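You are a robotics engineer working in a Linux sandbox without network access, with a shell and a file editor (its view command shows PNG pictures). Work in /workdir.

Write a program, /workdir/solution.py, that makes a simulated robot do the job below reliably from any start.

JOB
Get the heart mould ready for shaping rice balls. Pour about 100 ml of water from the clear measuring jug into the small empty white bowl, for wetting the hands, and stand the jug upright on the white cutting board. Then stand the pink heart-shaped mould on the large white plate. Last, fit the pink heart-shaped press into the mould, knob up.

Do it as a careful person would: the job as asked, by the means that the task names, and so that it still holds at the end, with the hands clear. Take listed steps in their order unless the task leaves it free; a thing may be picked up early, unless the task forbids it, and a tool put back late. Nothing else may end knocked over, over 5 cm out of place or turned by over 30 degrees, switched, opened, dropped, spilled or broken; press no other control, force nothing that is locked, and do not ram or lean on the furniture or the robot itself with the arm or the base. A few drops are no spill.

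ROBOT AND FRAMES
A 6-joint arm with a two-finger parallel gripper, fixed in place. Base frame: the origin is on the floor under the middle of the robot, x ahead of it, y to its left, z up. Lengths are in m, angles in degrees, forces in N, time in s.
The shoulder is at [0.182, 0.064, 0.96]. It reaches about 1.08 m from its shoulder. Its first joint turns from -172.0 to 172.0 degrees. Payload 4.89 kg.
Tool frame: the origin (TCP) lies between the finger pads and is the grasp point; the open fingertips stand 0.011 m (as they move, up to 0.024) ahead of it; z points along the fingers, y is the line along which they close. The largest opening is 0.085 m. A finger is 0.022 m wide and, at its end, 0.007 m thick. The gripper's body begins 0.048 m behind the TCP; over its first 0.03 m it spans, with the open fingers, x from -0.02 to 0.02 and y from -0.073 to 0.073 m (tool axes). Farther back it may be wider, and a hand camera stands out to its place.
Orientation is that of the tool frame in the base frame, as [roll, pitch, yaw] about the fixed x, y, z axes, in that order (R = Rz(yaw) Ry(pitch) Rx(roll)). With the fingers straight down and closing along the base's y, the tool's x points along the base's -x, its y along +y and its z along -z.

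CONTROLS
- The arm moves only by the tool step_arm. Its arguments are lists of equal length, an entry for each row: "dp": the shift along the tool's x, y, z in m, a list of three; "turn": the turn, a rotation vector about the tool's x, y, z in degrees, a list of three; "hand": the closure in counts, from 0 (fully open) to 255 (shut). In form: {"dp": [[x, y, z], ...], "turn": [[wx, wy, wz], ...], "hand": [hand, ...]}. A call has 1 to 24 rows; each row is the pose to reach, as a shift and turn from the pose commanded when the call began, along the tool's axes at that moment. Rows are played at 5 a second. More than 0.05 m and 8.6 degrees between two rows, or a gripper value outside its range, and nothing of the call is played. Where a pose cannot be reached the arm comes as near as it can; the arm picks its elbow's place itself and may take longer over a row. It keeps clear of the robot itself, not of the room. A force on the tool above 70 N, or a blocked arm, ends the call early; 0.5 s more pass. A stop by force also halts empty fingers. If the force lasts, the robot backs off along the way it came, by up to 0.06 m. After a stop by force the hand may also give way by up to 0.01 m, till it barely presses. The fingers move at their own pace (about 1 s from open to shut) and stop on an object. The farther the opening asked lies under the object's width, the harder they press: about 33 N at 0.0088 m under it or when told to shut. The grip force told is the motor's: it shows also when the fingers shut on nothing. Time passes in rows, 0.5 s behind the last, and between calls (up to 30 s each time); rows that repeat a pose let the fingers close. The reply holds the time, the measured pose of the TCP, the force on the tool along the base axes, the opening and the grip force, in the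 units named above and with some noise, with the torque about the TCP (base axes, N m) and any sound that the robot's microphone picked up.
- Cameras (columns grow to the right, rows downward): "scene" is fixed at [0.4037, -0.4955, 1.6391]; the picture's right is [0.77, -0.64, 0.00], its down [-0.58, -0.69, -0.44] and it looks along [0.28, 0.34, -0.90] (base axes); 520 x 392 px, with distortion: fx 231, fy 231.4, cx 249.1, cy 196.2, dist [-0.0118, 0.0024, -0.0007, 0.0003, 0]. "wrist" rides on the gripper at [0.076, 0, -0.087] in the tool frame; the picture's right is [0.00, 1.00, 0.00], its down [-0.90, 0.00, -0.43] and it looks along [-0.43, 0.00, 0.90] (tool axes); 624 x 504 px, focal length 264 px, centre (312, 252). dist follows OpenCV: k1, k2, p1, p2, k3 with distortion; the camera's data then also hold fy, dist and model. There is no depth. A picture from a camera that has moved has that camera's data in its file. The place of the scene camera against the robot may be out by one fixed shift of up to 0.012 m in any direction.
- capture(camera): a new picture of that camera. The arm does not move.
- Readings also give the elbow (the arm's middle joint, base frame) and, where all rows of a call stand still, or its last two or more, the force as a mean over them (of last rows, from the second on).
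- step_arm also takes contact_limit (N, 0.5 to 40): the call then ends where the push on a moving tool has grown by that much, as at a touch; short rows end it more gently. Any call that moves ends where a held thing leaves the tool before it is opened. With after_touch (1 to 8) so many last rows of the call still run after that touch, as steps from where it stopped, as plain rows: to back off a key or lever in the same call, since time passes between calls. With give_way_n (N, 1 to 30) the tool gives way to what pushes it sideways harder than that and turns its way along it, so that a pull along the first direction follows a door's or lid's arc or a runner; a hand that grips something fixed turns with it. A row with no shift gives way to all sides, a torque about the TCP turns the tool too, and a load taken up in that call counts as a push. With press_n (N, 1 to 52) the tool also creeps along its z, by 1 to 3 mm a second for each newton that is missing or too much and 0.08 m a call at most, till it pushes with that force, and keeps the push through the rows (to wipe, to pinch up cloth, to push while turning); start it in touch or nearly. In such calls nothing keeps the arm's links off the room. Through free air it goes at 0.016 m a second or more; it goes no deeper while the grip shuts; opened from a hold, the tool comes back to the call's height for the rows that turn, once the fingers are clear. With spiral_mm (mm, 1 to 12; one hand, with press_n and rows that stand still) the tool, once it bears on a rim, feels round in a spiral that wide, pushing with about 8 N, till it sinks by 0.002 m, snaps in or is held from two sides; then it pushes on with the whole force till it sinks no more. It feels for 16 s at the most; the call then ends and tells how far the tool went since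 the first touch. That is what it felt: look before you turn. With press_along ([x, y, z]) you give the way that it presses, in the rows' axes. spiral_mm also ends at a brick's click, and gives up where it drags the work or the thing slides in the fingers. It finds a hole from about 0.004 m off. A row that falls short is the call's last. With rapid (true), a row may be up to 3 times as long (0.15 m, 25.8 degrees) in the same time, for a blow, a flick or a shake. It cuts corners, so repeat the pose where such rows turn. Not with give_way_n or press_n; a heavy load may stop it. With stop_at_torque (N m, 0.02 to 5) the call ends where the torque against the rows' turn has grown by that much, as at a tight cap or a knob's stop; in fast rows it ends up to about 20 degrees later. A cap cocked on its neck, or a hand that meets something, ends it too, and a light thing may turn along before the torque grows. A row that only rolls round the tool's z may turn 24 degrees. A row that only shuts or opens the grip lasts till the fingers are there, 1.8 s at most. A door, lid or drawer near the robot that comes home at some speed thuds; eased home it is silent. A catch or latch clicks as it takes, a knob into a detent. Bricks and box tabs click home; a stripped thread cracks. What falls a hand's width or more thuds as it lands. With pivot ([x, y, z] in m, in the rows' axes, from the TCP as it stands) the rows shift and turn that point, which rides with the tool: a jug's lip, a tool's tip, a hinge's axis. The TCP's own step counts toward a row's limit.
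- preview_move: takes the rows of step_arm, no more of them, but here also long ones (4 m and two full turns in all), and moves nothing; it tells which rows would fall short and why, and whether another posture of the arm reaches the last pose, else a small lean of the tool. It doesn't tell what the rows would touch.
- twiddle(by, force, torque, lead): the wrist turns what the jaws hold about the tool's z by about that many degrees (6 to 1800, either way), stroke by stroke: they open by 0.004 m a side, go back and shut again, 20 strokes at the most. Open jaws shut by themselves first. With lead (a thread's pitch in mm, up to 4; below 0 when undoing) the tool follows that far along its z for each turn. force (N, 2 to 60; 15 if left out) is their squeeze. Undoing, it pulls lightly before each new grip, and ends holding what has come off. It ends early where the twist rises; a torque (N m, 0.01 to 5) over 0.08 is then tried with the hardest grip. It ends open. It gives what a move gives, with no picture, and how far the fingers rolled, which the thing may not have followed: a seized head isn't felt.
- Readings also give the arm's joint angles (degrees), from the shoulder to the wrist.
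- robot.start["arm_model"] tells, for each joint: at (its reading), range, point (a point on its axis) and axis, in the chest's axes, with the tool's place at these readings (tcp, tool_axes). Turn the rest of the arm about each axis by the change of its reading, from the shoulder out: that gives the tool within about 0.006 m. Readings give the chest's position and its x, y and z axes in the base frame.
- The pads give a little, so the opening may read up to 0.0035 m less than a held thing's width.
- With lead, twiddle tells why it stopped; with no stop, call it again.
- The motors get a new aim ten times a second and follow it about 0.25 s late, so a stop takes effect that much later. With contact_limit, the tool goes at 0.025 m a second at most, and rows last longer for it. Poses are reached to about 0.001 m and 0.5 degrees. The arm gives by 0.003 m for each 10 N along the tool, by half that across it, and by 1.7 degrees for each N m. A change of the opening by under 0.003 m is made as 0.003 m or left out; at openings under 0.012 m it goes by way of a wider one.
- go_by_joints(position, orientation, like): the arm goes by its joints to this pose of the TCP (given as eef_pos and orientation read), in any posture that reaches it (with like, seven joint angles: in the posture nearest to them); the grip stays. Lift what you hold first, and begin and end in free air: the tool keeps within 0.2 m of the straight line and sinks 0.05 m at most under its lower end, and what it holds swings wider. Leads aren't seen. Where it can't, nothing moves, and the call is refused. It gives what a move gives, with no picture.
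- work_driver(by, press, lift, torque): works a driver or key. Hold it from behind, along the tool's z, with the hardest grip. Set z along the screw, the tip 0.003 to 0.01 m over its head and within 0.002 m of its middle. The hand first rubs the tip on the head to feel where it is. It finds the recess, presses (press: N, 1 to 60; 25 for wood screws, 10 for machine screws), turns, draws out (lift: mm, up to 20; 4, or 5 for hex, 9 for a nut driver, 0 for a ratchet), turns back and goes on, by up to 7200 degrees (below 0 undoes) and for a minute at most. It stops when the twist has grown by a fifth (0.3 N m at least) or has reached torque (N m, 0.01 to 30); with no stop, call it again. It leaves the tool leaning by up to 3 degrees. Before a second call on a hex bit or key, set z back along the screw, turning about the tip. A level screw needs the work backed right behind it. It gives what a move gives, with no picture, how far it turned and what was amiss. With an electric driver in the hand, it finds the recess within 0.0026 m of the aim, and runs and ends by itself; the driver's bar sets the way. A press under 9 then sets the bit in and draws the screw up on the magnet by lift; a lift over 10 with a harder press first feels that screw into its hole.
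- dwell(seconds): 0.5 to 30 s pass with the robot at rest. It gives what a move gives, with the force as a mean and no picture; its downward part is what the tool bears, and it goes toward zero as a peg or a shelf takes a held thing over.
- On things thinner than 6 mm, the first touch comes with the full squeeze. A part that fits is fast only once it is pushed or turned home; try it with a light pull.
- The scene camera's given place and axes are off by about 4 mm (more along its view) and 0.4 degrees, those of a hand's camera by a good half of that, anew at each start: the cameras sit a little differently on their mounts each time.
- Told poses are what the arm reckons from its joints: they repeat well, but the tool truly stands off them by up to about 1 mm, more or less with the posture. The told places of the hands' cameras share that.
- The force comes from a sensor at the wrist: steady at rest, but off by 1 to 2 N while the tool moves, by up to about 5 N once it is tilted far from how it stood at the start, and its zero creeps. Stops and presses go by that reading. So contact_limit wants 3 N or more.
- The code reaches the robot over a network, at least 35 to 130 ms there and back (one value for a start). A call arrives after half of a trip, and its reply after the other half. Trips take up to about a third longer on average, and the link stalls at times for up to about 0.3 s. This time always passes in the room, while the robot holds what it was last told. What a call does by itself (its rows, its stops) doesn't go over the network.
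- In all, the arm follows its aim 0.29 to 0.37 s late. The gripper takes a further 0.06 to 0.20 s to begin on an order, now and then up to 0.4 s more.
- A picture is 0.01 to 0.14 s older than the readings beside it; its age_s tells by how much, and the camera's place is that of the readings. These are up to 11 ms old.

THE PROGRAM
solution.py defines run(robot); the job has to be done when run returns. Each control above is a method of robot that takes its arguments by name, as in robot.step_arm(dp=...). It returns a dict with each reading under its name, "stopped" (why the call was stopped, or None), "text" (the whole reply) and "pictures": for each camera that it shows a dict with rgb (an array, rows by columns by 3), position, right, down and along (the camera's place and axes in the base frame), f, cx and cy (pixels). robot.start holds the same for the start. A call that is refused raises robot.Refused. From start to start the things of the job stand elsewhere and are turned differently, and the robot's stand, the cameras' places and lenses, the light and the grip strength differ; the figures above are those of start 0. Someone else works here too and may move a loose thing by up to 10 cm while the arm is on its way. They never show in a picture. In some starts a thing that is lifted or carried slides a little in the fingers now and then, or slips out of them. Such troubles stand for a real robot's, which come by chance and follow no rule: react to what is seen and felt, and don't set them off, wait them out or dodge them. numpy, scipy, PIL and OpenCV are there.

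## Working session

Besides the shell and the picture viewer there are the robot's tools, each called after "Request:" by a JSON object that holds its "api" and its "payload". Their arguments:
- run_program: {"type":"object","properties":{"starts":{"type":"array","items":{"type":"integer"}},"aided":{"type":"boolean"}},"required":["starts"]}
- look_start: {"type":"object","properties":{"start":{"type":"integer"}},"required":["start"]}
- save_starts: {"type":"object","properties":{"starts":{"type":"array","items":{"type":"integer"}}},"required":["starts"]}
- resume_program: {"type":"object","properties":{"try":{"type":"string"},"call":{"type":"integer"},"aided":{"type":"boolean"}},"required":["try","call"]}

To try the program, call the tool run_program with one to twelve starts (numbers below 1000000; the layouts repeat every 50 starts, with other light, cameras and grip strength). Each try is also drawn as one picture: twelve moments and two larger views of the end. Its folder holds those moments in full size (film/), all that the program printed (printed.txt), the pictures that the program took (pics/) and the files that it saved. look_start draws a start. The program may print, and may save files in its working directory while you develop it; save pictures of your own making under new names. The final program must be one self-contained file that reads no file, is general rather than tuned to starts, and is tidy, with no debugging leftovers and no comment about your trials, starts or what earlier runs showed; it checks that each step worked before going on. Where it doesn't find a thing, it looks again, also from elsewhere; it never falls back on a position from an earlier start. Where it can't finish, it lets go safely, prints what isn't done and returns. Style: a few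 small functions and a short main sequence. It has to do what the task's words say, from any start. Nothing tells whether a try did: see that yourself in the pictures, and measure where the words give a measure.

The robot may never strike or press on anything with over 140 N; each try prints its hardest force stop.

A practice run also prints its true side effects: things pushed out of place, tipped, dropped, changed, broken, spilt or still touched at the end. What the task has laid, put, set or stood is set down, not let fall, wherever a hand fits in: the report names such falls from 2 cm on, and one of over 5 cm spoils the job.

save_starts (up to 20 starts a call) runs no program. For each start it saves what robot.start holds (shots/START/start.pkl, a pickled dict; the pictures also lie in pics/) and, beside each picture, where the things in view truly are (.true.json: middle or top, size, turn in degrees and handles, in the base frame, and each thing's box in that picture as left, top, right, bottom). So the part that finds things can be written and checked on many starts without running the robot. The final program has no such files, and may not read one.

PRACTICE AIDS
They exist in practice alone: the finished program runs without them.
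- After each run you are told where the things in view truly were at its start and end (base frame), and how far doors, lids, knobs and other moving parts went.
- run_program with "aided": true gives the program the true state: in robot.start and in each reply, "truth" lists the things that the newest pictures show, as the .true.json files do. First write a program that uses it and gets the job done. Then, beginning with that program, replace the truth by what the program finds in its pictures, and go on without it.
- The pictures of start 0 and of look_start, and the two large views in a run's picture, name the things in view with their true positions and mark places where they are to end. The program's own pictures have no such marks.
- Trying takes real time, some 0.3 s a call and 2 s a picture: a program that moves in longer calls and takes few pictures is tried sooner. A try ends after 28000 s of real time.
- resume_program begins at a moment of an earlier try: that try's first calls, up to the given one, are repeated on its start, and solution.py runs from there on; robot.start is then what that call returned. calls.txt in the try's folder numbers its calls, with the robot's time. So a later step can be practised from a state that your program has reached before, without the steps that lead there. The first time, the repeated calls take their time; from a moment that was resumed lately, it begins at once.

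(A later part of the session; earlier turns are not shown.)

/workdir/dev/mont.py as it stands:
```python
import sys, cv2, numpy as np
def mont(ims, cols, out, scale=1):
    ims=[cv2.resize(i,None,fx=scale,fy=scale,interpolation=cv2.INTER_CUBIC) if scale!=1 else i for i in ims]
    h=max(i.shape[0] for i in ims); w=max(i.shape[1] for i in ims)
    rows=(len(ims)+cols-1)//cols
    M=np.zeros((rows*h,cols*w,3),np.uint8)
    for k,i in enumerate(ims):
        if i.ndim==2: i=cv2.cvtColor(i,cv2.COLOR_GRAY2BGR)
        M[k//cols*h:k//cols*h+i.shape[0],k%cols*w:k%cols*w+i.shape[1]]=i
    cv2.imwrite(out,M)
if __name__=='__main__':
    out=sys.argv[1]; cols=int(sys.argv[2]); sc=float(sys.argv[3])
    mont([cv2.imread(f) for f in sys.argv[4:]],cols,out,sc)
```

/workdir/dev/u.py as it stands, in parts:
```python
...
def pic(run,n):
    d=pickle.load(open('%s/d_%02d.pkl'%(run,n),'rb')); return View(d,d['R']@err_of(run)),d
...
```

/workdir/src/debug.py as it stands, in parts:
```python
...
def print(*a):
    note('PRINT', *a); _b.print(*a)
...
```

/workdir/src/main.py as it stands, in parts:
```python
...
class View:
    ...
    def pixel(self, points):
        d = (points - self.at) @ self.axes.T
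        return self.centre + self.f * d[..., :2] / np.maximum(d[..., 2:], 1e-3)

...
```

```bash
cd /workdir && sed -n 1,480p src/main.py
```

```text
"""Get the heart mould ready: water into the bowl, jug onto the board, mould onto the plate, press into the mould.

Things are found by fitting models of their outlines to the wrist camera's pictures. Each step looks
again before it acts and checks its result. A step that goes wrong lets go safely and begins anew.
"""
from collections import namedtuple

import cv2
import numpy as np
from scipy.spatial.transform import Rotation

X, Y, Z = np.eye(3)
COUNTER = 0.900                                         # height of the worktop
AREA = np.array([0.63, 0.03]), np.array([0.30, 0.58])   # middle and half size of the part within reach

BOWL_RIM = 0.0592, 0.0595                               # radius, height
BOWL_INSIDE = [0.004, 0.006, 0.0214, 0.035, 0.06], [0.0, 0.0226, 0.0409, 0.0477, 0.057]   # heights, radii
MIXING_BOWL_RIM = 0.107, 0.110
PLATE_RIM, PLATE_FLOOR = (0.0998, 0.020), 0.006
BOARD = 0.190, 0.130, 0.011                             # half length, half width, height
JUG_RIM, JUG_WATER_RADIUS = (0.0578, 0.1445), 0.0497
JUG_LIP = np.array([-0.0695, 0, 0.1415])                # from the jug's foot; its handle points along +x
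JUG_TILTS = [0, 30, 60, 64, 67, 70, 73, 76, 80, 88]     # degrees, and the ml that stay in the jug at each
JUG_KEEPS = [1100, 650, 245, 192, 155, 122, 93, 67, 40, 5]
MOULD_HEIGHT = 0.036
KNOB_RADIUS, KNOB_HEIGHT = 0.0125, 0.047                # the height of its middle over the press's foot
WANTED_ML = 100

FIRST_JOINT = np.array([0.06, 0, 0])
TRAVEL_HEIGHT = COUNTER + 0.21                          # the fingertips clear the jug
OPEN = 0.0853

Grip = namedtuple('Grip', 'opening gaps approach carry_height extent')
GRIPS = {'jug': Grip(0.035, (0.001, 0.009), 0.075, TRAVEL_HEIGHT, 0.13),
         'mould': Grip(0.035, (0.0015, 0.008), 0.05, COUNTER + 0.075, 0.07),
         'press': Grip(0.05, (0.019, 0.032), 0.05, COUNTER + 0.10, 0.045)}


class Setback(Exception):
    """A step went wrong in a way that is worth another try."""


# ---------------------------------------------------------------- geometry

def turn(vector):
    return Rotation.from_rotvec(np.asarray(vector, float), degrees=True).as_matrix()


def turn_of(matrix):
    return Rotation.from_matrix(matrix).as_rotvec(degrees=True)


def rz(angle):
    return turn(np.multiply.outer(angle, Z))


def down(yaw):
    """The tool pointing down. At yaw 0 the camera is on the robot's side."""
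    return rz(yaw) * [-1, 1, -1]


def wrap(angle):
    return (angle + 180) % 360 - 180


def heading(v):
    return np.degrees(np.arctan2(v[1], v[0]))


def apart(a, b):
    return np.linalg.norm(a[..., :2] - b[..., :2], axis=-1)


def at_height(xy, z=COUNTER):
    return xy[..., :2] @ np.eye(2, 3) + z * Z


def placed(points, R, t):
    """A model's points at one pose, or at each of many."""
    return points @ R.swapaxes(-1, -2) + t[..., None, :]


RING = rz(np.linspace(0, 360, 49))[:, :, 0]


def search(score, guess, reach, tries=1500, rounds=30):
    """The best row of parameters and its score: a wide scatter, then breeding from the best."""
    rng = np.random.default_rng(0)
    guess, reach = np.asarray(guess, float), np.asarray(reach, float)
    rows = guess + reach * rng.uniform(-1, 1, (tries, len(guess)))
    scores = np.concatenate([score(part) for part in np.array_split(rows, 1 + tries // 3000)])
    step = reach / tries ** (1 / len(guess))
    for k in range(rounds):
        best = np.argsort(-scores)[:30]
        a, b, c = rows[rng.choice(best, (3, 150))]
        new = a + rng.uniform(-0.3, 0.7, (150, 1)).clip(0) * (b - c) + 0.85 ** k * step * rng.normal(size=a.shape)
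        new = new.clip(guess - reach, guess + reach)
        rows, scores = np.r_[rows[best], new], np.r_[scores[best], score(new)]
    return rows[scores.argmax()], scores.max()


# ---------------------------------------------------------------- pictures

def blur(image, sigma):
    return cv2.GaussianBlur(image.astype(np.float32), (0, 0), sigma)


class View:
    """A wrist picture, its camera, and the image channels that the models are matched with."""

    def __init__(self, picture, shift=0):
        self.at = np.array(picture['position']) + shift
        self.axes = np.array([picture['right'], picture['down'], picture['along']])
        self.f, self.centre = picture['f'], np.array([picture['cx'], picture['cy']]) - 0.5
        rgb = picture['rgb'].astype(np.float32)
        half = len(rgb) // 2
        fingers = blur(rgb.max(2), 1) < 0.5 * np.median(rgb[:half])
        fingers[:half + 12] = False
        fingers[len(rgb) * 4 // 5:] = True
        self.free = 1 - cv2.dilate(fingers.astype(np.float32), np.ones((7, 7)))
        self.glare = (blur(rgb.min(2), 1) > 251).astype(np.float32)
        self.light = np.log(rgb.mean(2) + 10)
        r, g, b = np.log(rgb + 10).transpose(2, 0, 1)
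        self.teal = blur((g + b) / 2 - r, 1)
        self.dark_line = blur(r, 2.5) - blur(r, 0.7)
        self.red_ink = blur(self.teal, 6) - blur(self.teal, 1)
        r, g, b = (rgb / np.median(rgb[:half], (0, 1))).transpose(2, 0, 1)
        self.pink = blur(np.minimum((r + b) / 2 - g, 4 * (b - g) + 0.04).clip(0), 0.7)
        self.yellow = blur(np.minimum(r, g) - b, 1)
        dy, dx = np.gradient(blur(rgb, 1), axis=(0, 1))
        xx, yy, xy = (blur((p * q).sum(2), 1) for p, q in ((dx, dx), (dy, dy), (dx, dy)))
        weight = self.free / (xx + yy + 3 * np.median((xx + yy)[:half]) + 0.01)
        self.edges = np.dstack([(xx - yy) * weight, 2 * xy * weight])

    def pixel(self, points):
        d = (points - self.at) @ self.axes.T
        return self.centre + self.f * d[..., :2] / np.maximum(d[..., 2:], 1e-3)

    def point(self, pixel, z):
        ray = (pixel - self.centre) / self.f @ self.axes[:2] + self.axes[2]
        return self.at + ray * (z - self.at[2]) / ray[2]

    def sample(self, image, points):
        return cv2.remap(image, np.atleast_3d(self.pixel(points)).astype(np.float32), None, cv2.INTER_LINEAR)

    def along(self, curves):
        """How well the picture's edges run along each piece of the curves, from -1 to 1."""
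        step = np.diff(self.pixel(curves), axis=-2) @ [1, 1j]
        across = -(step / (abs(step) + 1e-9)) ** 2
        edge = self.sample(self.edges, (curves[:, 1:] + curves[:, :-1]) / 2)
        return edge[..., 0] * across.real + edge[..., 1] * across.imag

    def rise(self, image, points, inward, width):
        """The image's step across an outline, from `width` pixels outside it to as far inside."""
        shift = self.pixel(points + 1e-4 * inward) - self.pixel(points)
        reach = inward * 1e-4 * width / np.linalg.norm(shift, axis=-1, keepdims=True).clip(1e-3)
        return self.sample(image, points + reach) - self.sample(image, points - reach)

    def seen(self, points):
        """The weight of each point: none behind the fingers, most straight below the camera."""
        ray = self.at - points[:, :1]
        return self.sample(self.free, points) * (ray[..., 2] / np.linalg.norm(ray, axis=-1)) ** 4

    def patches(self, mask):
        """The places on the worktop of the mask's patches."""
        _, _, stats, middles = cv2.connectedComponentsWithStats((mask * self.free > 0.5).astype(np.uint8))
        spots = [self.point(m, COUNTER + 0.02) for m, size in zip(middles[1:], stats[1:, 4]) if size > 60]
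        return [s for s in spots if (abs(s[:2] - AREA[0]) < AREA[1] + 0.05).all()]


def over_views(views, points, measure):
    """The weighted mean of a measure over those of the points that the views show."""
    seen = [v.seen(points) for v in views]
    total = sum((measure(v) * s).mean(-1) for v, s in zip(views, seen))
    return total / np.maximum(sum(s.mean(-1) for s in seen), 0.25)


def curve_fit(views, curves):
    return over_views(views, curves[:, 1:], lambda v: v.along(curves))


def mount_error(view, R, p):
    """How far the camera sits from its told place (tool frame), from where it sees the open finger pads."""
    edges = [((9.4, 45, 10), (9.4, 50.4, 10), Z), ((9.4, 42.26, 10), (-10, 42.26, 10), Z),
             ((-10, 42.26, 10), (-10, 42.26, -24.8), -X), ((9.4, 45, 10), (9.4, 45, -24.8), Y),
             ((9.4, 50.4, -5), (9.4, 50.4, -24.8), -Y), ((9.4, 45, -24.8), (9.4, 50.4, -24.8), Z)]
    points = np.concatenate([np.linspace(a, b, 12)[1:-1] for a, b, _ in edges]) / 1000
    brighter = np.repeat([way for _, _, way in edges], 10, axis=0)
    points, brighter = (np.r_[left, left * [1, -1, 1]] for left in (points, brighter))
    error = np.zeros(3)
    for width, reach in ((1.5, 0.012), (0.8, 0.002)):
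        image = blur(view.light, width)
        error, fit = search(lambda c: np.tanh(2 * view.rise(
            image, (points - c[:, None]) @ R.T + p, brighter @ R.T, width)).mean(-1), error, [reach] * 3, 9000)
    note('mount', error, fit)
    return error


# ---------------------------------------------------------------- dishes and board

def find_rim(views, rim, near=AREA[0], reach=AREA[1]):
    """The foot of a round dish with this rim, or None."""
    xy, fit = search(lambda c: curve_fit(views, at_height(c, COUNTER + rim[1])[:, None] + rim[0] * RING),
                     near[:2], reach, int(3000 + 2e5 * np.prod(reach)))
    note('rim', rim[0], xy, fit)
    return at_height(xy) if fit > 0.5 else None


def find_board(views, near=AREA[0], reach=AREA[1]):
    """The middle of the cutting board's top and the heading of its length, or None."""
    s = np.linspace(-0.85, 0.85, 10)[:, None]
    inward = np.repeat([X, -X, Y, -Y], 10, axis=0)
    outline = (np.r_[s * Y, s * Y, s * X, s * X] - inward) * BOARD + BOARD[2] * Z

    def score(c, width):
        points, normals = placed(outline, rz(c[:, 2]), at_height(c)), inward @ rz(-c[:, 2])
        return over_views(views, points, lambda v: np.tanh(40 * v.rise(v.light, points, normals, width)))
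    pose, _ = search(lambda c: score(c, 8), [*near[:2], 90], [*reach, 100], int(3000 + 3e5 * np.prod(reach)))
    pose, fit = search(lambda c: score(c, 2), pose, [0.015, 0.015, 6])
    note('board', pose, fit)
    return (at_height(pose, COUNTER + BOARD[2]), pose[2]) if fit > 0.72 else None


def bowl_volume(view, bowl):
    """Millilitres in the bowl, from the dark ring where the water meets its wall; None where glare hides it."""
    heights, radii = BOWL_INSIDE

    def ring(c):
        return at_height(c, COUNTER + c[:, 2:])[:, None] + np.interp(c[:, 2], heights, radii)[:, None, None] * RING
    water, fit = search(lambda c: np.tanh(15 * view.sample(view.dark_line, ring(c))).mean(-1),
                        [*bowl[:2], 0.028], [0.002, 0.002, 0.021])
    note('bowl water', water, fit)
    if fit < 0.28:
        return None if view.sample(view.glare, ring(np.array([[*bowl[:2], 0.02]]))).mean() > 0.6 else 0.0
    depths = np.linspace(heights[0], water[2], 100)
    return 1e6 * np.pi * np.mean(np.interp(depths, heights, radii) ** 2) * np.ptp(depths)


# ---------------------------------------------------------------- jug

def jug_model():
    """The rim with its spout, the outline of the handle, and the red numbers and lines of the graduation."""
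    angle = np.linspace(-180, 180, 73)
    spout = np.exp(-((180 - abs(angle)) / 21) ** 2)[:, None]
    rim = rz(angle)[:, :, 0] * (JUG_RIM[0] + 0.0115 * spout) + (JUG_RIM[1] - 0.004 * spout) * Z
    corners = np.array([[61, 10.5, 135], [93, 10.5, 131], [93, -10.5, 131], [61, -10.5, 135]]) / 1000
    handle = np.concatenate([np.linspace(a, b, 7)[:-1] for a, b in zip(corners, corners[1:])])
    heights = np.array([0.1202, 0.0937, 0.0653, 0.0352])

    def marks(heights, start, end, count):
        return np.concatenate([rz(np.linspace(start, end, count))[:, :, 0] * (0.0502 + 0.066 * z) + z * Z for z in heights])
    numbers = np.r_[marks(heights[:1], -68, -75, 5), marks(heights, -78, -90.7, 8)]
    return rim, handle, numbers, np.r_[marks(heights[:3], -93.7, -111, 7), marks([0.1073, 0.0797], -102, -111, 4)]


JUG_OUTLINE, JUG_HANDLE, JUG_INK, JUG_LINES = jug_model()
JUG_GRIP = down(56.3) @ turn(-3.8 * X), rz(-33.7) @ [0.055, 0, 0.104]    # the tool on the wall beside the handle
JUG_HELD = JUG_GRIP[0].T, -JUG_GRIP[0].T @ JUG_GRIP[1]                # the jug in the tool frame


def spot_jug(views, bowl):
    """Roughly where the jug stands, by its rim and the tinted disc of its water, or None."""
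    def score(c):
        rim = at_height(c, COUNTER + JUG_RIM[1])[:, None] + JUG_RIM[0] * RING
        water = at_height(c, COUNTER + 0.03)[:, None] + JUG_WATER_RADIUS * RING
        tint = over_views(views, water, lambda v: np.tanh(40 * v.rise(v.teal, water, -RING, 4))
                          + np.tanh(30 * v.sample(v.dark_line, water)))
        return (curve_fit(views, rim) + curve_fit(views, water) + tint) / 4 - (apart(c, bowl) < 0.1)
    xy, fit = search(score, *AREA, 30000)
    note('spot', xy, fit)
    return at_height(xy) if fit > 0.2 else None


def find_jug(view, near, handle=0, reach=(0.02, 0.02, 190), least=0.36):
    """The foot of the upright jug near a place and the heading of its handle, or None."""
    def score(c):
        rim, grip, ink = (placed(part, rz(c[:, 2]), at_height(c, near[2])) for part in (JUG_OUTLINE, JUG_HANDLE, JUG_INK))
        return (0.6 * curve_fit([view], rim) + 0.2 * curve_fit([view], grip)
                + 0.2 * over_views([view], ink, lambda v: np.tanh(50 * v.sample(v.red_ink, ink))))
    pose, fit = search(score, [*near[:2], handle], reach, int(100 * reach[2]))
    note('jug', pose, fit)
    return (at_height(pose, near[2]), wrap(pose[2])) if fit > least else None


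def jug_volume(views, foot):
    """Roughly how many millilitres the standing jug holds, from its water's edge seen from several places."""
    def score(c):
        ring = at_height(c, foot[2] + c[:, 2:3])[:, None] + c[:, 3, None, None] * RING
        return over_views(views, ring, lambda v: np.tanh(15 * v.rise(v.teal, ring, -RING, 1.5)))
    water, fit = search(score, [*foot[:2], 0.05, 0.051], [0.002, 0.002, 0.035, 0.003])
    note('level', water, fit)
    return 7250 * (water[2] - 0.004)


def jug_in_hand(view, R, p):
    """The pose of the held jug in the tool frame, from its graduation, and the fit. It may slide and swivel."""
    def pose(c):
        swivel = turn(c[:, :2] @ [X, Y])
        return swivel @ JUG_HELD[0] @ rz(c[:, 2]), swivel @ JUG_HELD[1] + c[:, 3:] / 1000

    def score(c):
        ink = placed(np.r_[JUG_INK, JUG_LINES], *pose(c)) @ R.T + p
        doubt = 0.01 * ((c / [0.7, 3, 4, 1, 0.7, 30]) ** 2).sum(1)
        return np.tanh(12 * view.sample(view.red_ink, ink)).mean(-1) - doubt
    c, _ = search(score, [0, 0, 0, 0, 0, 18], [1, 8, 8, 1, 1, 24], 10000)
    c, fit = search(score, c, [1, 2, 2, 1, 1, 3], 2000, 50)
    note('jug held', c, fit)
    return tuple(part[0] for part in pose(c[None])), fit


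# ---------------------------------------------------------------- mould and press

def heart(lobe, tip):
    """Points and inward normals round a heart with these radii at its lobes and at its tip (towards -y)."""
    a, b, c = 0.0173, 0.0141, 0.0295
    flank = np.arctan2(b + c, a) - np.arccos((tip - lobe) / np.hypot(a, b + c))
    angle = np.r_[np.linspace(-np.pi / 2, flank, 4)[1:-1], np.full(14, flank),
                  np.linspace(flank, np.pi - np.arccos(a / lobe), 22)[1:-1]]
    outward = rz(np.degrees(angle))[:, :, 0]
    s = np.r_[0, 0, np.linspace(0, 1, 14), np.ones(20)][:, None]
    points = (1 - s) * (tip * outward - c * Y) + s * (lobe * outward + [a, b, 0])
    return np.r_[points, points * [-1, 1, 1]], -np.r_[outward, outward * [-1, 1, 1]]


MOULD = *heart(0.02335, 0.0064), 0, MOULD_HEIGHT        # outline, normals, heights of the lower and upper edge
PRESS = *heart(0.01954, 0.0025), 0.00175, 0.00375


def heart_fit(view, model, R, t, width):
    """How well a heart's silhouette at each pose lies on the edge of something pink."""
    outline, inward, low, high = model
    points, inward = placed(outline, R, t), inward @ R.swapaxes(1, 2)
    faces_camera = ((points - view.at) * inward).sum(-1, keepdims=True) > 0
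    points = points + R[:, None, :, 2] * np.where(faces_camera, low, high)
    step = np.tanh(view.rise(view.pink, points, inward, width) * (8 if width < 1 else 30))
    seen = view.sample(view.free, points)
    return (step * seen).mean(-1) / np.maximum(seen.mean(-1), 0.4)


def fit_heart(view, model, near):
    """The foot and the heading of an upright heart near a place, and the fit."""
    def score(c, width):
        return heart_fit(view, model, rz(c[:, 2]), at_height(c, near[2]), width)
    pose, _ = search(lambda c: score(c, 4), [*near[:2], 0], [0.045, 0.045, 190], 12000, 15)
    pose, _ = search(lambda c: score(c, 0.8), pose, [0.004, 0.004, 6], 500, 20)
    return at_height(pose, near[2]), wrap(pose[2]), score(pose[None], 2.5)[0]


def fit_lying_press(view, near):
    """The knob of a press that lies on its side near a place, the heading from plate to knob, and the fit."""
    knob = KNOB_RADIUS * RING[:-1:6]
    stem = np.outer([0.016, 0.021, 0.026, 0.031], [-0.97, 0, 0.22])
    plate = [-0.043, 0, 0.012] + np.outer(np.linspace(-0.022, 0.022, 8), Y)
    inside = np.r_[0.7 * knob, stem, stem, plate]
    outside = np.r_[1.5 * knob[[0, 1, 2, 6, 7]], stem + 0.015 * Y, stem - 0.015 * Y, plate - 0.016 * X]

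    def pinkness(points, c):
        return np.tanh(25 * view.sample(view.pink, placed(points, rz(c[:, 2]), at_height(c, near[2] + KNOB_RADIUS))))
    pose, fit = search(lambda c: pinkness(inside, c).mean(-1) - pinkness(outside, c).mean(-1),
                       [*near[:2], 0], [0.06, 0.06, 190], 20000)
    return at_height(pose, near[2] + KNOB_RADIUS), wrap(pose[2]), fit


def knob_in_mould(view, foot, angle):
    """Where the knob is if the press is in the mould, seated or not, else None."""
    floor = placed(0.55 * MOULD[0], rz(angle), foot)[None]
    note('mould floor', np.median(view.sample(view.pink, floor)))
    if np.median(view.sample(view.pink, floor)) < 0.09:
        return None

    def score(c):
        middles = at_height(c, foot[2] + KNOB_HEIGHT + 0.004)[:, None]
        pink = np.tanh(15 * view.sample(view.pink, middles + 0.6 * KNOB_RADIUS * RING)).mean(-1)
        return view.along(middles + KNOB_RADIUS * RING).mean(-1) + 0.3 * pink
    xy, fit = search(score, foot[:2], [0.055, 0.055], 4000)
    note('knob', xy - foot[:2], fit)
    return at_height(xy, foot[2] + KNOB_HEIGHT)


def press_in_hand(view, R, p, held):
    """The pose in the tool frame of the press, given its last one, and the fit. It may roll about its knob."""
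    knob = (held[1] + KNOB_HEIGHT * held[0][:, 2]) * [1, 0, 1]

    def pose(c):
        turned = turn(c[:, :3]) @ held[0]
        return turned, knob + c[:, 3:] / 1000 - KNOB_HEIGHT * turned[:, :, 2]

    def score(c, width):
        turned, foot = pose(c)
        doubt = 0.003 * ((c / [30, 1.5, 10, 3, 0.4, 3]) ** 2).sum(1)
        return heart_fit(view, PRESS, R @ turned, foot @ R.T + p, width) - doubt
    c, _ = search(lambda c: score(c, 3), np.zeros(6), [22, 8, 14, 5, 0.5, 7], 4000, 15)
    c, _ = search(lambda c: score(c, 0.8), c, [4, 6, 5, 4, 1, 5], 2000, 50)
    note('press held', c, score(c[None], 2.5)[0])
    return tuple(part[0] for part in pose(c[None])), score(c[None], 2.5)[0]


# ---------------------------------------------------------------- the arm

def bearing(p):
    return heading(p - FIRST_JOINT)


def wrist_turn(p, yaw):
    """How far the last joint is turned from its middle with the tool pointing down at p."""
    return wrap(yaw - bearing(p) + np.degrees(np.arcsin(0.1333 / max(apart(p, FIRST_JOINT), 0.15))))


def within_reach(p):
    """The point, drawn towards the robot as far as a tool that points down needs."""
    limit = np.interp(p[2], [0.93, 1.02, 1.11, 1.2, 1.3, 1.35], [0.893, 0.861, 0.821, 0.765, 0.677, 0.625])
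    return p - at_height(p - FIRST_JOINT, 0) * max(0, 1 - limit / apart(p, FIRST_JOINT))


def yaw_and_lean(p, R, limit=180):
    """An orientation as a yaw, counted the way round that the last joint can turn, and a lean."""
    yaw = heading(-R[:, 0])
    wrist = wrist_turn(p, yaw)
    middle = wrap(yaw - wrist)
    return np.r_[middle + np.clip(wrist, -limit, limit), turn_of(down(yaw).T @ R)]


class Arm:
    """The tool's pose (R, p), its moves, and the pose in the tool frame of what it holds."""

    def __init__(self, robot):
        self.robot, self.opening = robot, OPEN
        self.thing, self.held, self.least_gap = None, None, 0
        self.read(robot.start)
        view = View(robot.start['pictures']['wrist'])
        self.camera, self.camera_axes = self.R.T @ (view.at - self.p), view.axes @ self.R
        self.camera_error = mount_error(view, self.R, self.p)

    def read(self, reply):
        self.p, self.gap = np.array(reply['eef_pos']), reply['finger_gap']
        self.R = Rotation.from_euler('xyz', reply['orientation'], degrees=True).as_matrix()

    def look(self):
        picture = self.robot.capture(camera='wrist')['pictures']['wrist']
        axes = np.array([picture['right'], picture['down'], picture['along']])
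        self.R = Rotation.from_matrix(axes.T @ self.camera_axes).as_matrix()
        self.p = picture['position'] - self.R @ self.camera
        return View(picture, self.R @ self.camera_error)

    def play(self, poses, feel=False):
        """Go through the poses in one call. With `feel`, stop at a touch and return True."""
        reply = self.robot.step_arm(
            dp=[(self.R.T @ (p - self.p)).tolist() for R, p in poses],
            turn=[turn_of(self.R.T @ R).tolist() for R, p in poses],
            hand=[round(255 * (1 - self.opening / OPEN))] * len(poses), **({'contact_limit': 4} if feel else {}))
        self.read(reply)
        if self.held and (self.gap < self.least_gap or 'left the tool' in (reply['stopped'] or '')):
            raise Setback('what was held slipped')
        if not (feel and reply['stopped']) and np.linalg.norm(self.p - poses[-1][1]) > 0.012:
            raise Setback(reply['stopped'] or 'the arm fell short')
        return bool(reply['stopped'])

    def follow(self, path, rows, feel=False):
        """Go along path(0..1) in about that many rows, easing in and out."""
        parts = int(np.ceil(max(rows, 1) / 22))
        speed = np.r_[0.5, np.ones(int(np.ceil(max(rows, 1) / parts)) - 1), 0.5]
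        return any(self.play([path((k + s) / parts) for s in np.cumsum(speed) / speed.sum()], feel) for k in range(parts))

    def move(self, R, p, pace=1.0, via=(), feel=False):
        """Go in straight lines to a pose, at a share of full speed."""
        points = np.array([self.p, *via, p])
        way = np.r_[0, np.cumsum(np.linalg.norm(np.diff(points, axis=0), axis=1) + 1e-6)]
        start, end = yaw_and_lean(self.p, self.R), yaw_and_lean(p, R, 173)

        def path(s):
            angles = start + s * (end - start)
            return down(angles[0]) @ turn(angles[1:]), np.array([np.interp(s * way[-1], way, c) for c in points.T])
        return self.follow(path, max(way[-1] / 0.046, np.linalg.norm(end - start) / 7.8) / pace, feel)

    def travel(self, R, p):
        """Go up, across above everything on the worktop, and down."""
        if self.p[2] < TRAVEL_HEIGHT - 0.005:
            self.move(self.R, within_reach(at_height(self.p, TRAVEL_HEIGHT)))
        if p[2] < TRAVEL_HEIGHT:
            self.move(R, within_reach(at_height(p, TRAVEL_HEIGHT)))
```

```bash
cd /workdir && sed -n 480,1000p src/main.py
```

```text
            self.move(R, within_reach(at_height(p, TRAVEL_HEIGHT)))
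        self.move(R, p)

    def viewpoint(self, spot, height, R):
        """Where the tool has to be for its camera to be that high over a spot."""
        return at_height(spot, COUNTER + height) - R @ self.camera

    def look_down(self, spot, height):
        for R in down(bearing(spot) - np.array([0, 50, 100])):
            p = self.viewpoint(spot, height, R)
            if apart(within_reach(p), p) == 0:
                break
        self.travel(R, within_reach(p))
        return self.look()

    def fingers(self, opening):
        self.opening = opening
        self.play([(self.R, self.p)] * 3)

    def holding_at(self, R, foot):
        """The tool's pose that puts the held thing at this pose."""
        tool = R @ self.held[0].T
        return tool, foot - tool @ self.held[1]

    def release(self):
        self.held = None
        self.fingers(self.gap + 0.014)
        self.move(self.R, within_reach(self.p + 0.075 * Z), 0.5)


# ---------------------------------------------------------------- the worktop

def survey_views(arm, x):
    for y in (0.33, 0.03, -0.27):
        arm.travel(down(0) @ turn(-8 * Y), within_reach(np.array([x, y, COUNTER + 0.42 - 0.6 * (x - 0.47)])))
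        yield arm.look()


def outlooks(arm, near, height):
    """Views in search of a thing: from above its last place, from higher up, then of the whole worktop."""
    arm.opening = OPEN
    yield arm.look_down(near, height)
    yield arm.look_down(near, height + 0.1)
    yield from survey_views(arm, 0.47)
    yield from survey_views(arm, 0.6)


def locate(arm, name, near, height, find):
    """Search until find(view) gives a place, and have it confirmed from straight above."""
    for view in outlooks(arm, near, height):
        found = find(view)
        if found and np.linalg.norm(view.at - at_height(found[0], COUNTER + height)) > 0.035:
            view = arm.look_down(found[0], height)
            found = find(view)
        if found:
            return found, view
    raise Setback(f'the {name} is not to be seen')


class Scene:
    """Where the things were last seen, and what is known of the water."""

    def __init__(self):
        self.bowl = self.plate = self.board = self.jug = self.mould = self.press = None
        self.clutter, self.spare_places = [], []
        self.water, self.tilt, self.poured = None, 0, 0

    def ground(self, p):
        """The point under p on the plate, the board or the worktop."""
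        if apart(p, self.plate) < PLATE_RIM[0]:
            return at_height(p, COUNTER + PLATE_FLOOR)
        on_board = (abs((p - self.board[0]) @ rz(self.board[1]))[:2] < BOARD[:2]).all()
        return at_height(p, COUNTER + BOARD[2] * on_board)

    def room(self, points, but=None):
        """Each point's distance from the nearest thing that is as tall as it is high."""
        things = {'bowl': (self.bowl, 0.06, 0.062), 'jug': (self.jug, 0.105, 0.16),
                  'mould': (self.mould, 0.04, 0.043), 'press': (self.press, 0.035, 0.058)}
        things = [thing for name, thing in things.items() if name != but] + self.clutter
        return np.min([np.where(points[..., 2] < COUNTER + top, apart(points, foot) - radius, 1)
                       for foot, radius, top in things], axis=0)

    def hand_room(self, R, p, but):
        """The least room round the fingertips, the knuckles, the camera and the wrist."""
        parts = [[0, 0.025, 0.025], [0, 0.06, -0.03], [0.1, 0.02, -0.06], [0.03, 0.04, -0.1], [-0.03, 0.04, -0.1]]
        return self.room(placed(np.r_[parts, np.multiply(parts, [1, -1, 1])], R, p), but).min()

    def spare_place(self, but):
        """A flat, free place on the worktop, where something stood before."""
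        return max(self.spare_places, key=lambda p: min(self.room(p, but), 0.16, p[0] - 0.33) - 0.1 * apart(p, getattr(self, but)))

    def best_fit(self, view, fit):
        """The best result of a fit at the pink patches in the view."""
        fits = [fit(self.ground(spot)) for spot in view.patches(view.pink > 0.03)]
        best = max(fits, key=lambda result: result[2], default=(None, 0, 0))
        note('best', *best)
        return best

    def find_heart(self, view, model):
        """The foot and the heading of the upright mould or press, or None."""
        foot, angle, fit = self.best_fit(view, lambda spot: fit_heart(view, model, spot))
        return (foot, angle) if fit > 0.72 else None

    def find_press(self, view):
        """The press's knob, its heading, and whether it stands upright; or None."""
        foot, angle, upright_fit = self.best_fit(view, lambda spot: fit_heart(view, PRESS, spot))
        if upright_fit > 0.72:
            return foot + KNOB_HEIGHT * Z, angle, True
        mould = self.find_heart(view, MOULD)
        if mould:
            outline = placed(1.04 * MOULD[0], rz(mould[1]), mould[0])
            hull = cv2.convexHull(view.pixel(np.r_[outline, outline + MOULD_HEIGHT * Z]).round().astype(np.int32))
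            cv2.fillConvexPoly(view.pink, hull, 0)
        knob, towards, fit = self.best_fit(view, lambda spot: fit_lying_press(view, spot))
        return (knob, towards, False) if fit > max(0.6, upright_fit + 0.2) else None

    def update_plate(self, view):
        plate = find_rim([view], PLATE_RIM, self.plate, (0.11, 0.11))
        self.plate = self.plate if plate is None else plate

    def mould_on_plate(self, view):
        self.update_plate(view)
        return apart(self.mould, self.plate) < 0.04


# ---------------------------------------------------------------- taking, carrying, setting down

def take(arm, thing, R, p, held, in_place):
    """Come down on a thing, grip it if it is still in place, and lift it. Returns the view from just above it."""
    grip = GRIPS[thing]
    arm.opening = grip.opening
    arm.travel(R, within_reach(p + grip.approach * Z))
    view = arm.look()
    if not in_place(view) or arm.move(R, p, feel=True) or not in_place(arm.look()):
        raise Setback('it has moved, or something is in the way')
    arm.fingers(0)
    note('gap', arm.gap)
    if not grip.gaps[0] < arm.gap < grip.gaps[1]:
        raise Setback('the fingers missed it')
    arm.thing, arm.held, arm.least_gap = thing, (R.T @ held[0], R.T @ (held[1] - p)), 0.75 * arm.gap - 0.001
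    arm.move(R, within_reach(at_height(p, grip.carry_height)), 0.3)
    return view


def heart_in_place(model, R, foot):
    def check(view):
        fit = heart_fit(view, model, R[None], foot[None], 6)[0]
        note('in place', fit)
        return fit > 0.55
    return check


def carry(arm, scene, R, p):
    """Carry the mould or the press low over the worktop and round the other things."""
    start, grip, s = arm.p, GRIPS[arm.thing], np.linspace(0, 1, 12)[:, None, None]

    def points(c):
        corners = at_height(start), at_height(c[:, :2]), at_height(c[:, 2:]), at_height(p)
        return np.concatenate([a + s * (b - a) for a, b in zip(corners, corners[1:])])

    def score(c):
        way = points(c)
        between = np.minimum(apart(way[1:], start), apart(way[1:], p)) / 0.1
        squeeze = (0.09 - scene.room(way[1:], arm.thing)).clip(0) / 0.03 * between.clip(0, 1)
        return -(apart(way[1:], way[:-1]) * (1 + squeeze ** 3)).sum(0)
    route, _ = search(score, [0.6, 0.03, 0.6, 0.03], [0.2, 0.52, 0.2, 0.52], 3000)
    way = points(route[None])[:, 0]
    tight = way[(scene.room(way, arm.thing) < grip.extent) & (apart(way, p) > 0.08)]
    note('route', route, scene.room(way, arm.thing).min(), len(tight))
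    heights = [np.interp(apart(way, end), [0.16, 0.24], [end[2], grip.carry_height]) for end in (start, p)]
    heights.append(grip.carry_height + 0.05 * (apart(way[:, None], tight) < 0.05).any(1))
    way[:, 2] = np.max(heights, axis=0)
    try:
        arm.move(R, p, 0.65, via=[within_reach(point) for point in way[:-1]])
    finally:
        setattr(scene, arm.thing, scene.ground(arm.p))


def set_down(arm, R, p):
    """Lower the held thing until it bears on something, about at this pose of the tool, and let go."""
    arm.move(R, within_reach(p + 0.04 * Z), 0.5)
    touched = arm.move(R, p - 0.02 * Z, 0.08, feel=True)
    note('set down', arm.p - p)
    if not touched:
        raise Setback('it met no support')
    arm.release()


def let_go(arm, scene):
    """Put back whatever the hand still holds, and clear the hand."""
    arm.read(arm.robot.dwell(seconds=1))
    if arm.held and arm.gap > arm.least_gap:
        R = down(bearing(arm.p))
        if arm.thing == 'jug':
            scene.jug = scene.spare_places[0]
            R, p = arm.holding_at(rz(bearing(scene.jug) - 140), scene.jug)
            arm.move(R, within_reach(at_height(arm.p, p[2] + 0.1)), 0.5)
            arm.move(R, p + 0.1 * Z, 0.6)
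        else:
            p = scene.spare_place(arm.thing) - R @ arm.held[1]
            arm.move(arm.R, within_reach(at_height(arm.p, GRIPS[arm.thing].carry_height + 0.025)), 0.5)
            carry(arm, scene, R, p + 0.04 * Z)
        set_down(arm, R, p)
    else:
        arm.held = None
        arm.opening = max(arm.opening, min(OPEN, arm.gap + 0.02))
        arm.fingers(arm.opening)
        arm.move(arm.R, within_reach(arm.p + 0.075 * Z * (arm.p[2] < TRAVEL_HEIGHT)), 0.5)


# ---------------------------------------------------------------- the steps

def survey(arm, scene):
    """Find all the things of the job."""
    arm.opening, views = OPEN, []
    for x in (0.47, 0.6, 0.53):
        views = list(survey_views(arm, x))
        if scene.bowl is None:
            scene.bowl = find_rim(views, BOWL_RIM)
        if scene.plate is None:
            scene.plate = find_rim(views, PLATE_RIM)
        scene.board = scene.board or find_board(views)
        if scene.bowl is None or scene.plate is None or scene.board is None:
            continue
        scene.jug = spot_jug(views, scene.bowl)
        hearts = [next(filter(None, (scene.find_heart(view, model) for view in views)), None) for model in (MOULD, PRESS)]
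        if scene.jug is not None and all(hearts):
            break
    else:
        raise Setback('not all the things are to be seen')
    scene.mould, scene.press = hearts[0][0], hearts[1][0]
    scene.spare_places = [scene.jug, scene.mould, scene.press]
    scene.clutter = [(spot, 0.04, 0.058) for spot in views[0].patches(views[0].yellow > 0.12)]
    mixing_bowl = find_rim(views, MIXING_BOWL_RIM)
    if mixing_bowl is not None:
        scene.clutter.append((mixing_bowl, 0.11, 0.125))
    note('clutter', [c[0] for c in scene.clutter])


def take_jug(arm, scene):
    """Pinch the jug's wall from above, beside the handle."""
    def find(view):
        spot = spot_jug([view], scene.bowl)
        return spot is not None and find_jug(view, scene.ground(spot))
    (foot, handle), top_view = locate(arm, 'jug', scene.jug, 0.37, find)
    scene.jug = foot
    side_view = take(arm, 'jug', rz(handle) @ JUG_GRIP[0], foot + rz(handle) @ JUG_GRIP[1], (rz(handle), foot),
                     lambda view: find_jug(view, foot, handle, (0.005, 0.005, 5), 0.15))
    if scene.water is None:
        scene.water = jug_volume([top_view, side_view], foot)


def watch_jug(arm, view):
    held, fit = jug_in_hand(view, arm.R, arm.p)
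    if fit < 0.13:
        raise Setback('the jug is not seen well in the hand')
    arm.held = held


def measure_water(arm, scene):
    """With the jug in hand, look into the bowl and reckon how much has been poured."""
    for height in (0.29, 0.29, 0.36, 0.29):
        R = down(bearing(scene.bowl) - 80)
        arm.move(R, arm.viewpoint(scene.bowl + R @ [-0.008, 0.02, 0], height, R), 0.65)
        view = arm.look()
        bowl = find_rim([view], BOWL_RIM, scene.bowl, (0.12, 0.12))
        if bowl is not None:
            moved, scene.bowl = apart(bowl, scene.bowl), bowl
            if moved < 0.02:
                break
    else:
        raise Setback('the bowl is not to be seen')
    watch_jug(arm, view)
    seen, kept = bowl_volume(view, bowl), np.interp(scene.tilt, JUG_TILTS, JUG_KEEPS)
    if seen is not None:
        scene.water = seen + kept if seen > 0 and scene.tilt > 0 else min(scene.water, kept)
    scene.poured = max(0, scene.water - kept)
    note('POURED', seen, 'tilt', scene.tilt, 'water', scene.water)


def tip_jug(arm, scene, tilt):
    """Tip the jug over the bowl to this tilt, hold it there while the water runs, and right it again."""
    upright = rz(bearing(scene.bowl) - 140)

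    def pose(angle):
        jug = upright @ turn(-angle * Y)
        hang = (jug @ (JUG_LIP + JUG_WATER_RADIUS * X))[2] + 0.03 * np.cos(np.radians(angle)) ** 2
        lip = at_height(scene.bowl + 0.015 * upright[:, 0], COUNTER + BOWL_RIM[1] + max(0.035, hang))
        return arm.holding_at(jug, lip - jug @ JUG_LIP)
    arm.move(*pose(0), 0.65)
    arm.follow(lambda s: pose(s * (tilt - 13)), (tilt - 13) / 5)
    watch_jug(arm, arm.look())
    scene.tilt = tilt
    arm.follow(lambda s: pose(tilt - 13 * (1 - s)), 14)
    for _ in range(2):
        watch_jug(arm, arm.look())
        arm.play([pose(tilt)] * 3)
    arm.follow(lambda s: pose(tilt * (1 - s)), 16)


def pour_water(arm, scene):
    """Pour half, see in the bowl how much that was, and top it up."""
    take_jug(arm, scene)
    measure_water(arm, scene)
    while scene.poured < 0.91 * WANTED_ML:
        if scene.tilt >= JUG_TILTS[-1]:
            raise Setback('the jug is empty')
        if arm.held[1][2] > JUG_HELD[1][2] + 0.025:
            raise Setback('the jug has slid too far in the fingers')
        aim = WANTED_ML - 1 if scene.poured > 15 else WANTED_ML / 2
        tip_jug(arm, scene, np.interp(scene.water - aim, JUG_KEEPS[::-1], JUG_TILTS[::-1]))
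        measure_water(arm, scene)


def stand_jug(arm, scene):
    if not arm.held:
        take_jug(arm, scene)
    R = down(0)
    arm.move(R, within_reach(at_height(scene.board[0] - [0.02, 0.05, 0], COUNTER + 0.26)), 0.65)
    scene.board = find_board([arm.look()], scene.board[0], (0.11, 0.11)) or scene.board
    scene.jug, jug = scene.board[0], rz(-60)
    set_down(arm, *arm.holding_at(jug, scene.jug))
    for shift in (0, 0.05 * Z, 0.05 * Y):
        arm.move(arm.R, within_reach(arm.p + shift))
        if find_jug(arm.look(), scene.jug, heading(jug[:, 0]), (0.015, 0.015, 20), 0.15):
            return
    raise Setback('the jug is not seen upright on the board')


def locate_mould(arm, scene, height=0.3):
    (scene.mould, angle), view = locate(arm, 'mould', scene.mould, height, lambda view: scene.find_heart(view, MOULD))
    return angle, view


def take_mould(arm, scene):
    """Pinch the mould's wall on one of its straight flanks."""
    angle, _ = locate_mould(arm, scene)
    grips = [(down(angle + 47 * side + flip), scene.mould + rz(angle) @ [0.0196 * side, -0.0156, 0.03])
             for side in (1, -1) for flip in (0, 180)]

    def merit(grip):
        R, p = grip
        step = max(scene.ground(p + 0.025 * side * R[:, 1])[2] for side in (1, -1)) - scene.mould[2]
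        return min(scene.hand_room(R, p, 'mould'), 0.02) - 2 * step - 5e-5 * abs(wrist_turn(p, heading(-R[:, 0])))
    pose = rz(angle), scene.mould
    take(arm, 'mould', *max(grips, key=merit), pose, heart_in_place(MOULD, *pose))


def stand_mould(arm, scene):
    take_mould(arm, scene)
    R = down(bearing(scene.plate))
    carry(arm, scene, R, within_reach(at_height(scene.plate + 0.02 * R[:, 0], COUNTER + 0.085)))
    scene.update_plate(arm.look())
    scene.mould = scene.ground(within_reach(scene.plate + 0.15 * Z))
    set_down(arm, R, scene.mould - R @ arm.held[1])
    if not scene.mould_on_plate(locate_mould(arm, scene)[1]):
        raise Setback('the mould is not on the middle of the plate')


def right_press(arm, scene, knob, towards, tilt):
    """Take a press that leans or lies by its knob, and stand it up at a free place."""
    axis = rz(towards) @ turn(tilt * Y)
    across, floor = axis[:, 1], scene.ground(knob)[2]
    yaw = min((towards, towards + 180), key=lambda yaw: abs(wrist_turn(knob, yaw)))
    for lean in (36, 18, 0):
        R = turn(lean * across) @ down(yaw)
        p = knob - 0.002 * axis[:, 2] - 0.012 * R[:, 2]
        p[2] = max(p[2], floor + 0.027)
        if scene.hand_room(R, p, 'press') > 0.005 and apart(p - 0.2 * R[:, 2], FIRST_JOINT) < 0.8:
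            break
    note('right', knob, towards, tilt, lean)
    take(arm, 'press', R, p, (axis, knob - KNOB_HEIGHT * axis[:, 2]), lambda view: True)
    place = scene.spare_place('press')
    swing = np.clip(lean - tilt, -40, 0) if tilt - lean < 85 else lean
    spin = bearing(place) - yaw
    R = rz(spin) @ turn(swing * across) @ down(yaw)
    carry(arm, scene, R, at_height(place, GRIPS['press'].carry_height))
    outline = placed(np.r_[0.03 * RING, KNOB_HEIGHT * Z + KNOB_RADIUS * RING], R @ arm.held[0], R @ arm.held[1])
    set_down(arm, R, place - outline[:, 2].min() * Z)


def take_press(arm, scene, mould_angle):
    """Grip the press by its knob, with the hand so turned that it can later see and reach the mould."""
    for _ in range(4):
        (knob, angle, upright), _ = locate(arm, 'press', scene.press, 0.3, scene.find_press)
        scene.press = scene.ground(knob)
        if upright:
            break
        right_press(arm, scene, knob, angle, 103)
    else:
        raise Setback('the press does not stand up')
    p = knob + 0.014 * Z

    def merit(yaw):
        later = yaw + mould_angle - angle
        view = arm.viewpoint(scene.mould, 0.207, down(later))
        wrists = abs(np.array([wrist_turn(p, yaw), wrist_turn(view, later), wrist_turn(scene.mould, later)]))
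        room = min(scene.hand_room(down(yaw), p, 'press'), scene.hand_room(down(later), view, 'mould'), 0.03)
        leaning = [scene.mould + 0.11 * Z + side * down(later)[:, 1] for side in (0.05, -0.05)]
        short = 2 * apart(view, within_reach(view)) + sum(apart(q, within_reach(q)) for q in leaning) / 2
        return room - short - 2e-5 * wrists.sum() - (wrists.max() > 155)
    pose = rz(angle), knob - KNOB_HEIGHT * Z
    take(arm, 'press', down(max(range(0, 360, 10), key=merit)), p, pose, heart_in_place(PRESS, *pose))


def insert_press(arm, scene, angle):
    """See the mould and the held press in one picture, line them up, and lower the press in by feel."""
    gripped, R = arm.held, arm.holding_at(rz(angle), scene.mould)[0]
    carry(arm, scene, R, within_reach(arm.viewpoint(scene.mould, 0.207, R)))
    for _ in range(8):
        view = arm.look()
        held, fit = press_in_hand(view, arm.R, arm.p, gripped)
        mould = scene.find_heart(view, MOULD)
        if fit < 0.45 or not mould:
            raise Setback('the press or the mould is not seen well')
        arm.held, (scene.mould, angle) = held, mould
        if not scene.mould_on_plate(view):
            raise Setback('the mould has left the plate')
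        R, p = arm.holding_at(rz(angle), scene.mould)
        if abs(turn_of(arm.R.T @ R)[2]) < 12 and apart(view.at, scene.mould) < 0.04:
            arm.move(R, p + 0.05 * Z, 0.65)
            scene.press = scene.mould
            arm.move(R, p - 0.006 * Z, 0.055, feel=True)
            note('inserted', arm.p - p)
            if arm.p[2] < p[2] + 0.006:
                return
            arm.move(R, at_height(arm.p, p[2] + 0.06), 0.3)
        arm.move(R, within_reach(arm.viewpoint(scene.mould, 0.207, R)), 0.65)
    raise Setback('the press does not go in')


def fit_press(arm, scene):
    """Put the press into the mould, until a look from above shows it seated there."""
    for _ in range(4):
        angle, view = locate_mould(arm, scene)
        knob = knob_in_mould(view, scene.mould, angle)
        if knob is None and not scene.mould_on_plate(view):
            stand_mould(arm, scene)
        elif knob is None:
            take_press(arm, scene, angle)
            insert_press(arm, scene, angle)
            arm.release()
        elif apart(knob, scene.mould) < 0.005:
            return
        else:
            right_press(arm, scene, knob, heading(knob - scene.mould), 49)
    raise Setback('the press is not seated')


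def attempt(step, arm, scene):
    """Do a step, with several tries. The hand is left empty and clear if it fails."""
    for _ in range(8):
        try:
            note('STEP', step.__name__)
            step(arm, scene)
            return True
        except (Setback, arm.robot.Refused) as why:
            print(f'{step.__name__}: {why}')
        for _ in range(3):
            try:
                let_go(arm, scene)
                break
            except (Setback, arm.robot.Refused) as why:
                print(f'letting go: {why}')
    return False


def run(robot):
    arm, scene = Arm(robot), Scene()
    steps = [(survey, 'finding the things'), (pour_water, 'the water in the bowl'), (stand_jug, 'the jug on the board'),
             (stand_mould, 'the mould on the plate'), (fit_press, 'the press in the mould')]
    for k, (step, _) in enumerate(steps):
        if not attempt(step, arm, scene):
            print('Not done:', ', '.join(what for _, what in steps[k:]))
            return
    print(f'Done, with about {scene.poured:.0f} ml in the bowl.')
```

```bash
cd /workdir && cat src/debug.py build.py dev/u.py dev/ed.py; ls runs/019_start1 runs/019_start1/pics | head -80
```

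```text
# ---- development wrapper
import pickle as _pk, builtins as _b, traceback as _tb
_LOG = open('log.txt', 'w', buffering=1); _S = dict(t=0, n=0, calls=0, truth={})
np.set_printoptions(precision=4, suppress=True, linewidth=250)
def note(*a):
    _LOG.write('%6.1f c%d p%d ' % (_S['t'], _S['calls'], _S['n'] - 1) + ' '.join('%.3f' % x if isinstance(x, (float, np.floating)) else str(x) for x in a) + '\n')
def print(*a):
    note('PRINT', *a); _b.print(*a)
class _Robot:
    def __init__(s, robot): s.r = robot; s.start = robot.start; s.Refused = robot.Refused
    def truth(s, r):
        for t in r.get('truth') or []:
            o = _S['truth'].get(t['name']); _S['truth'][t['name']] = t
    def step_arm(s, **k):
        r = s.r.step_arm(**k); _S['t'] = r['t']; _S['calls'] += 1; _S['last'] = r; s.truth(r)
        if r['stopped']: note('  stopped', r['stopped'][:50], r['eef_pos'], r['wrist_force'], r['finger_gap'])
        for l in r['text'].split('\n'):
            if 'reach' in l or 'sound' in l or 'hear' in l: note('  !', l[:150])
        return r
    def dwell(s, **k):
        r = s.r.dwell(**k); _S['t'] = r['t']; _S['calls'] += 1; return r
    def capture(s, **k):
        r = s.r.capture(**k); _S['calls'] += 1; s.truth(r); d = dict(r['pictures']['wrist']); l = _S['last']
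        d.update(all=dict(_S['truth']), tcp=np.array(l['eef_pos']), R=Rotation.from_euler('xyz', l['orientation'], degrees=True).as_matrix(), gap=l['finger_gap'])
        j = _S['truth'].get('measuring jug')
        if j and j.get('tilt', 0) > 40: note('  true tilt', j['tilt'])
        _pk.dump(d, open('d_%02d.pkl' % _S['n'], 'wb')); _S['n'] += 1
        return r
_run = run
def run(robot):
    try: _run(_Robot(robot))
    except Exception:
        print(_tb.format_exc())
import sys,re
s=open('src/main.py').read()
if len(sys.argv)>1 and sys.argv[1]=='final':
    s=re.sub(r'(?m)^ *note\(.*\n','',s)
else: s+=open('src/debug.py').read()
open('solution.py','w').write(s); compile(s,'solution.py','exec'); print(len(s.split('\n')),'lines')
import sys,time,glob,pickle,os; sys.path[:0]=['/workdir/src','/workdir/dev']
import numpy as np, cv2
import main as M
from main import *
from mont import mont
LOGS=[]
def note(*a): LOGS.append(a)
M.note=note
np.set_printoptions(precision=4,suppress=True,linewidth=200)
def err_of(run):
    l=open(run+'/log.txt').readline(); return np.array([float(x) for x in l[l.index('[')+1:l.index(']')].split()])
def pic(run,n):
    d=pickle.load(open('%s/d_%02d.pkl'%(run,n),'rb')); return View(d,d['R']@err_of(run)),d
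def draw(im,view,pts,col,s=1):
    for q in view.pixel(np.asarray(pts).reshape(-1,3)): cv2.circle(im,(int((q[0]+.5)*s),int((q[1]+.5)*s)),1,col,-1)
s=open('/workdir/src/main.py').read()
def rep(a,b):
    global s
    assert s.count(a)==1,(s.count(a),a); s=s.replace(a,b)
def between(a,b,new):
    global s
    i=s.index(a); j=s.index(b,i); s=s[:i]+new+s[j:]
def save(): open('/workdir/src/main.py','w').write(s)
runs/019_start1:
calls.txt
d_00.pkl
d_01.pkl
d_02.pkl
d_03.pkl
d_04.pkl
d_05.pkl
d_06.pkl
d_07.pkl
d_08.pkl
d_09.pkl
d_10.pkl
d_11.pkl
d_12.pkl
d_13.pkl
d_14.pkl
d_15.pkl
d_16.pkl
d_17.pkl
d_18.pkl
d_19.pkl
d_20.pkl
d_21.pkl
d_22.pkl
d_23.pkl
d_24.pkl
d_25.pkl
d_26.pkl
d_27.pkl
d_28.pkl
d_29.pkl
d_30.pkl
d_31.pkl
d_32.pkl
d_33.pkl
d_34.pkl
film
film.png
log.txt
pics
printed.txt
solution.py

runs/019_start1/pics:
000_scene.json
000_scene.png
000_wrist.json
000_wrist.png
002_wrist.json
002_wrist.png
005_wrist.json
005_wrist.png
007_wrist.json
007_wrist.png
010_wrist.json
010_wrist.png
014_wrist.json
014_wrist.png
016_wrist.json
016_wrist.png
021_wrist.json
021_wrist.png
026_wrist.json
026_wrist.png
028_wrist.json
028_wrist.png
031_wrist.json
031_wrist.png
036_wrist.json
036_wrist.png
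040_wrist.json
040_wrist.png
042_wrist.json
042_wrist.png
045_wrist.json
045_wrist.png
050_wrist.json
050_wrist.png
054_wrist.json
```

```bash
cd /workdir && export OMP_NUM_THREADS=1 && cat dev/mont.py && cat > dev/t1.py <<'E'
from u import *
ims=[]
for n in (6,10,14,18):
    v,d=pic('runs/019_start1',n)
    c=v.pixel(np.array([0.5838,-0.0828,0.94])).astype(int)
    im=d['rgb'][max(0,c[1]-80):c[1]+80,c[0]-80:c[0]+80]
    ims.append(cv2.resize(im,None,fx=3,fy=3,interpolation=cv2.INTER_CUBIC))
    print(d['age_s'] if 'age_s' in d else None, im.shape)
cv2.imwrite('/tmp/a.png',np.vstack([np.hstack(ims[:2]),np.hstack(ims[2:])])[:,:,::-1])
E
python dev/t1.py; cat runs/019_start1/calls.txt | sed -n 24,45p | cut -c1-200
```

```text
import sys, cv2, numpy as np
def mont(ims, cols, out, scale=1):
    ims=[cv2.resize(i,None,fx=scale,fy=scale,interpolation=cv2.INTER_CUBIC) if scale!=1 else i for i in ims]
    h=max(i.shape[0] for i in ims); w=max(i.shape[1] for i in ims)
    rows=(len(ims)+cols-1)//cols
    M=np.zeros((rows*h,cols*w,3),np.uint8)
    for k,i in enumerate(ims):
        if i.ndim==2: i=cv2.cvtColor(i,cv2.COLOR_GRAY2BGR)
        M[k//cols*h:k//cols*h+i.shape[0],k%cols*w:k%cols*w+i.shape[1]]=i
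    cv2.imwrite(out,M)
if __name__=='__main__':
    out=sys.argv[1]; cols=int(sys.argv[2]); sc=float(sys.argv[3])
    mont([cv2.imread(f) for f in sys.argv[4:]],cols,out,sc)
0.096 (160, 160, 3)
0.09 (160, 160, 3)
0.082 (160, 160, 3)
0.072 (160, 160, 3)
24 45.1 s capture
25 46.7 s step_arm
26 50.9 s step_arm
27 53.1 s step_arm
28 53.2 s capture
29 55.6 s step_arm
30 59.0 s step_arm
31 59.1 s capture
32 63.1 s step_arm
33 63.1 s capture
34 64.7 s step_arm
35 64.8 s capture
36 66.5 s step_arm
37 70.7 s step_arm
38 72.9 s step_arm
39 73.0 s capture
40 75.6 s step_arm
41 79.5 s step_arm
42 79.6 s capture
43 83.6 s step_arm
44 83.7 s capture
45 85.3 s step_arm
```

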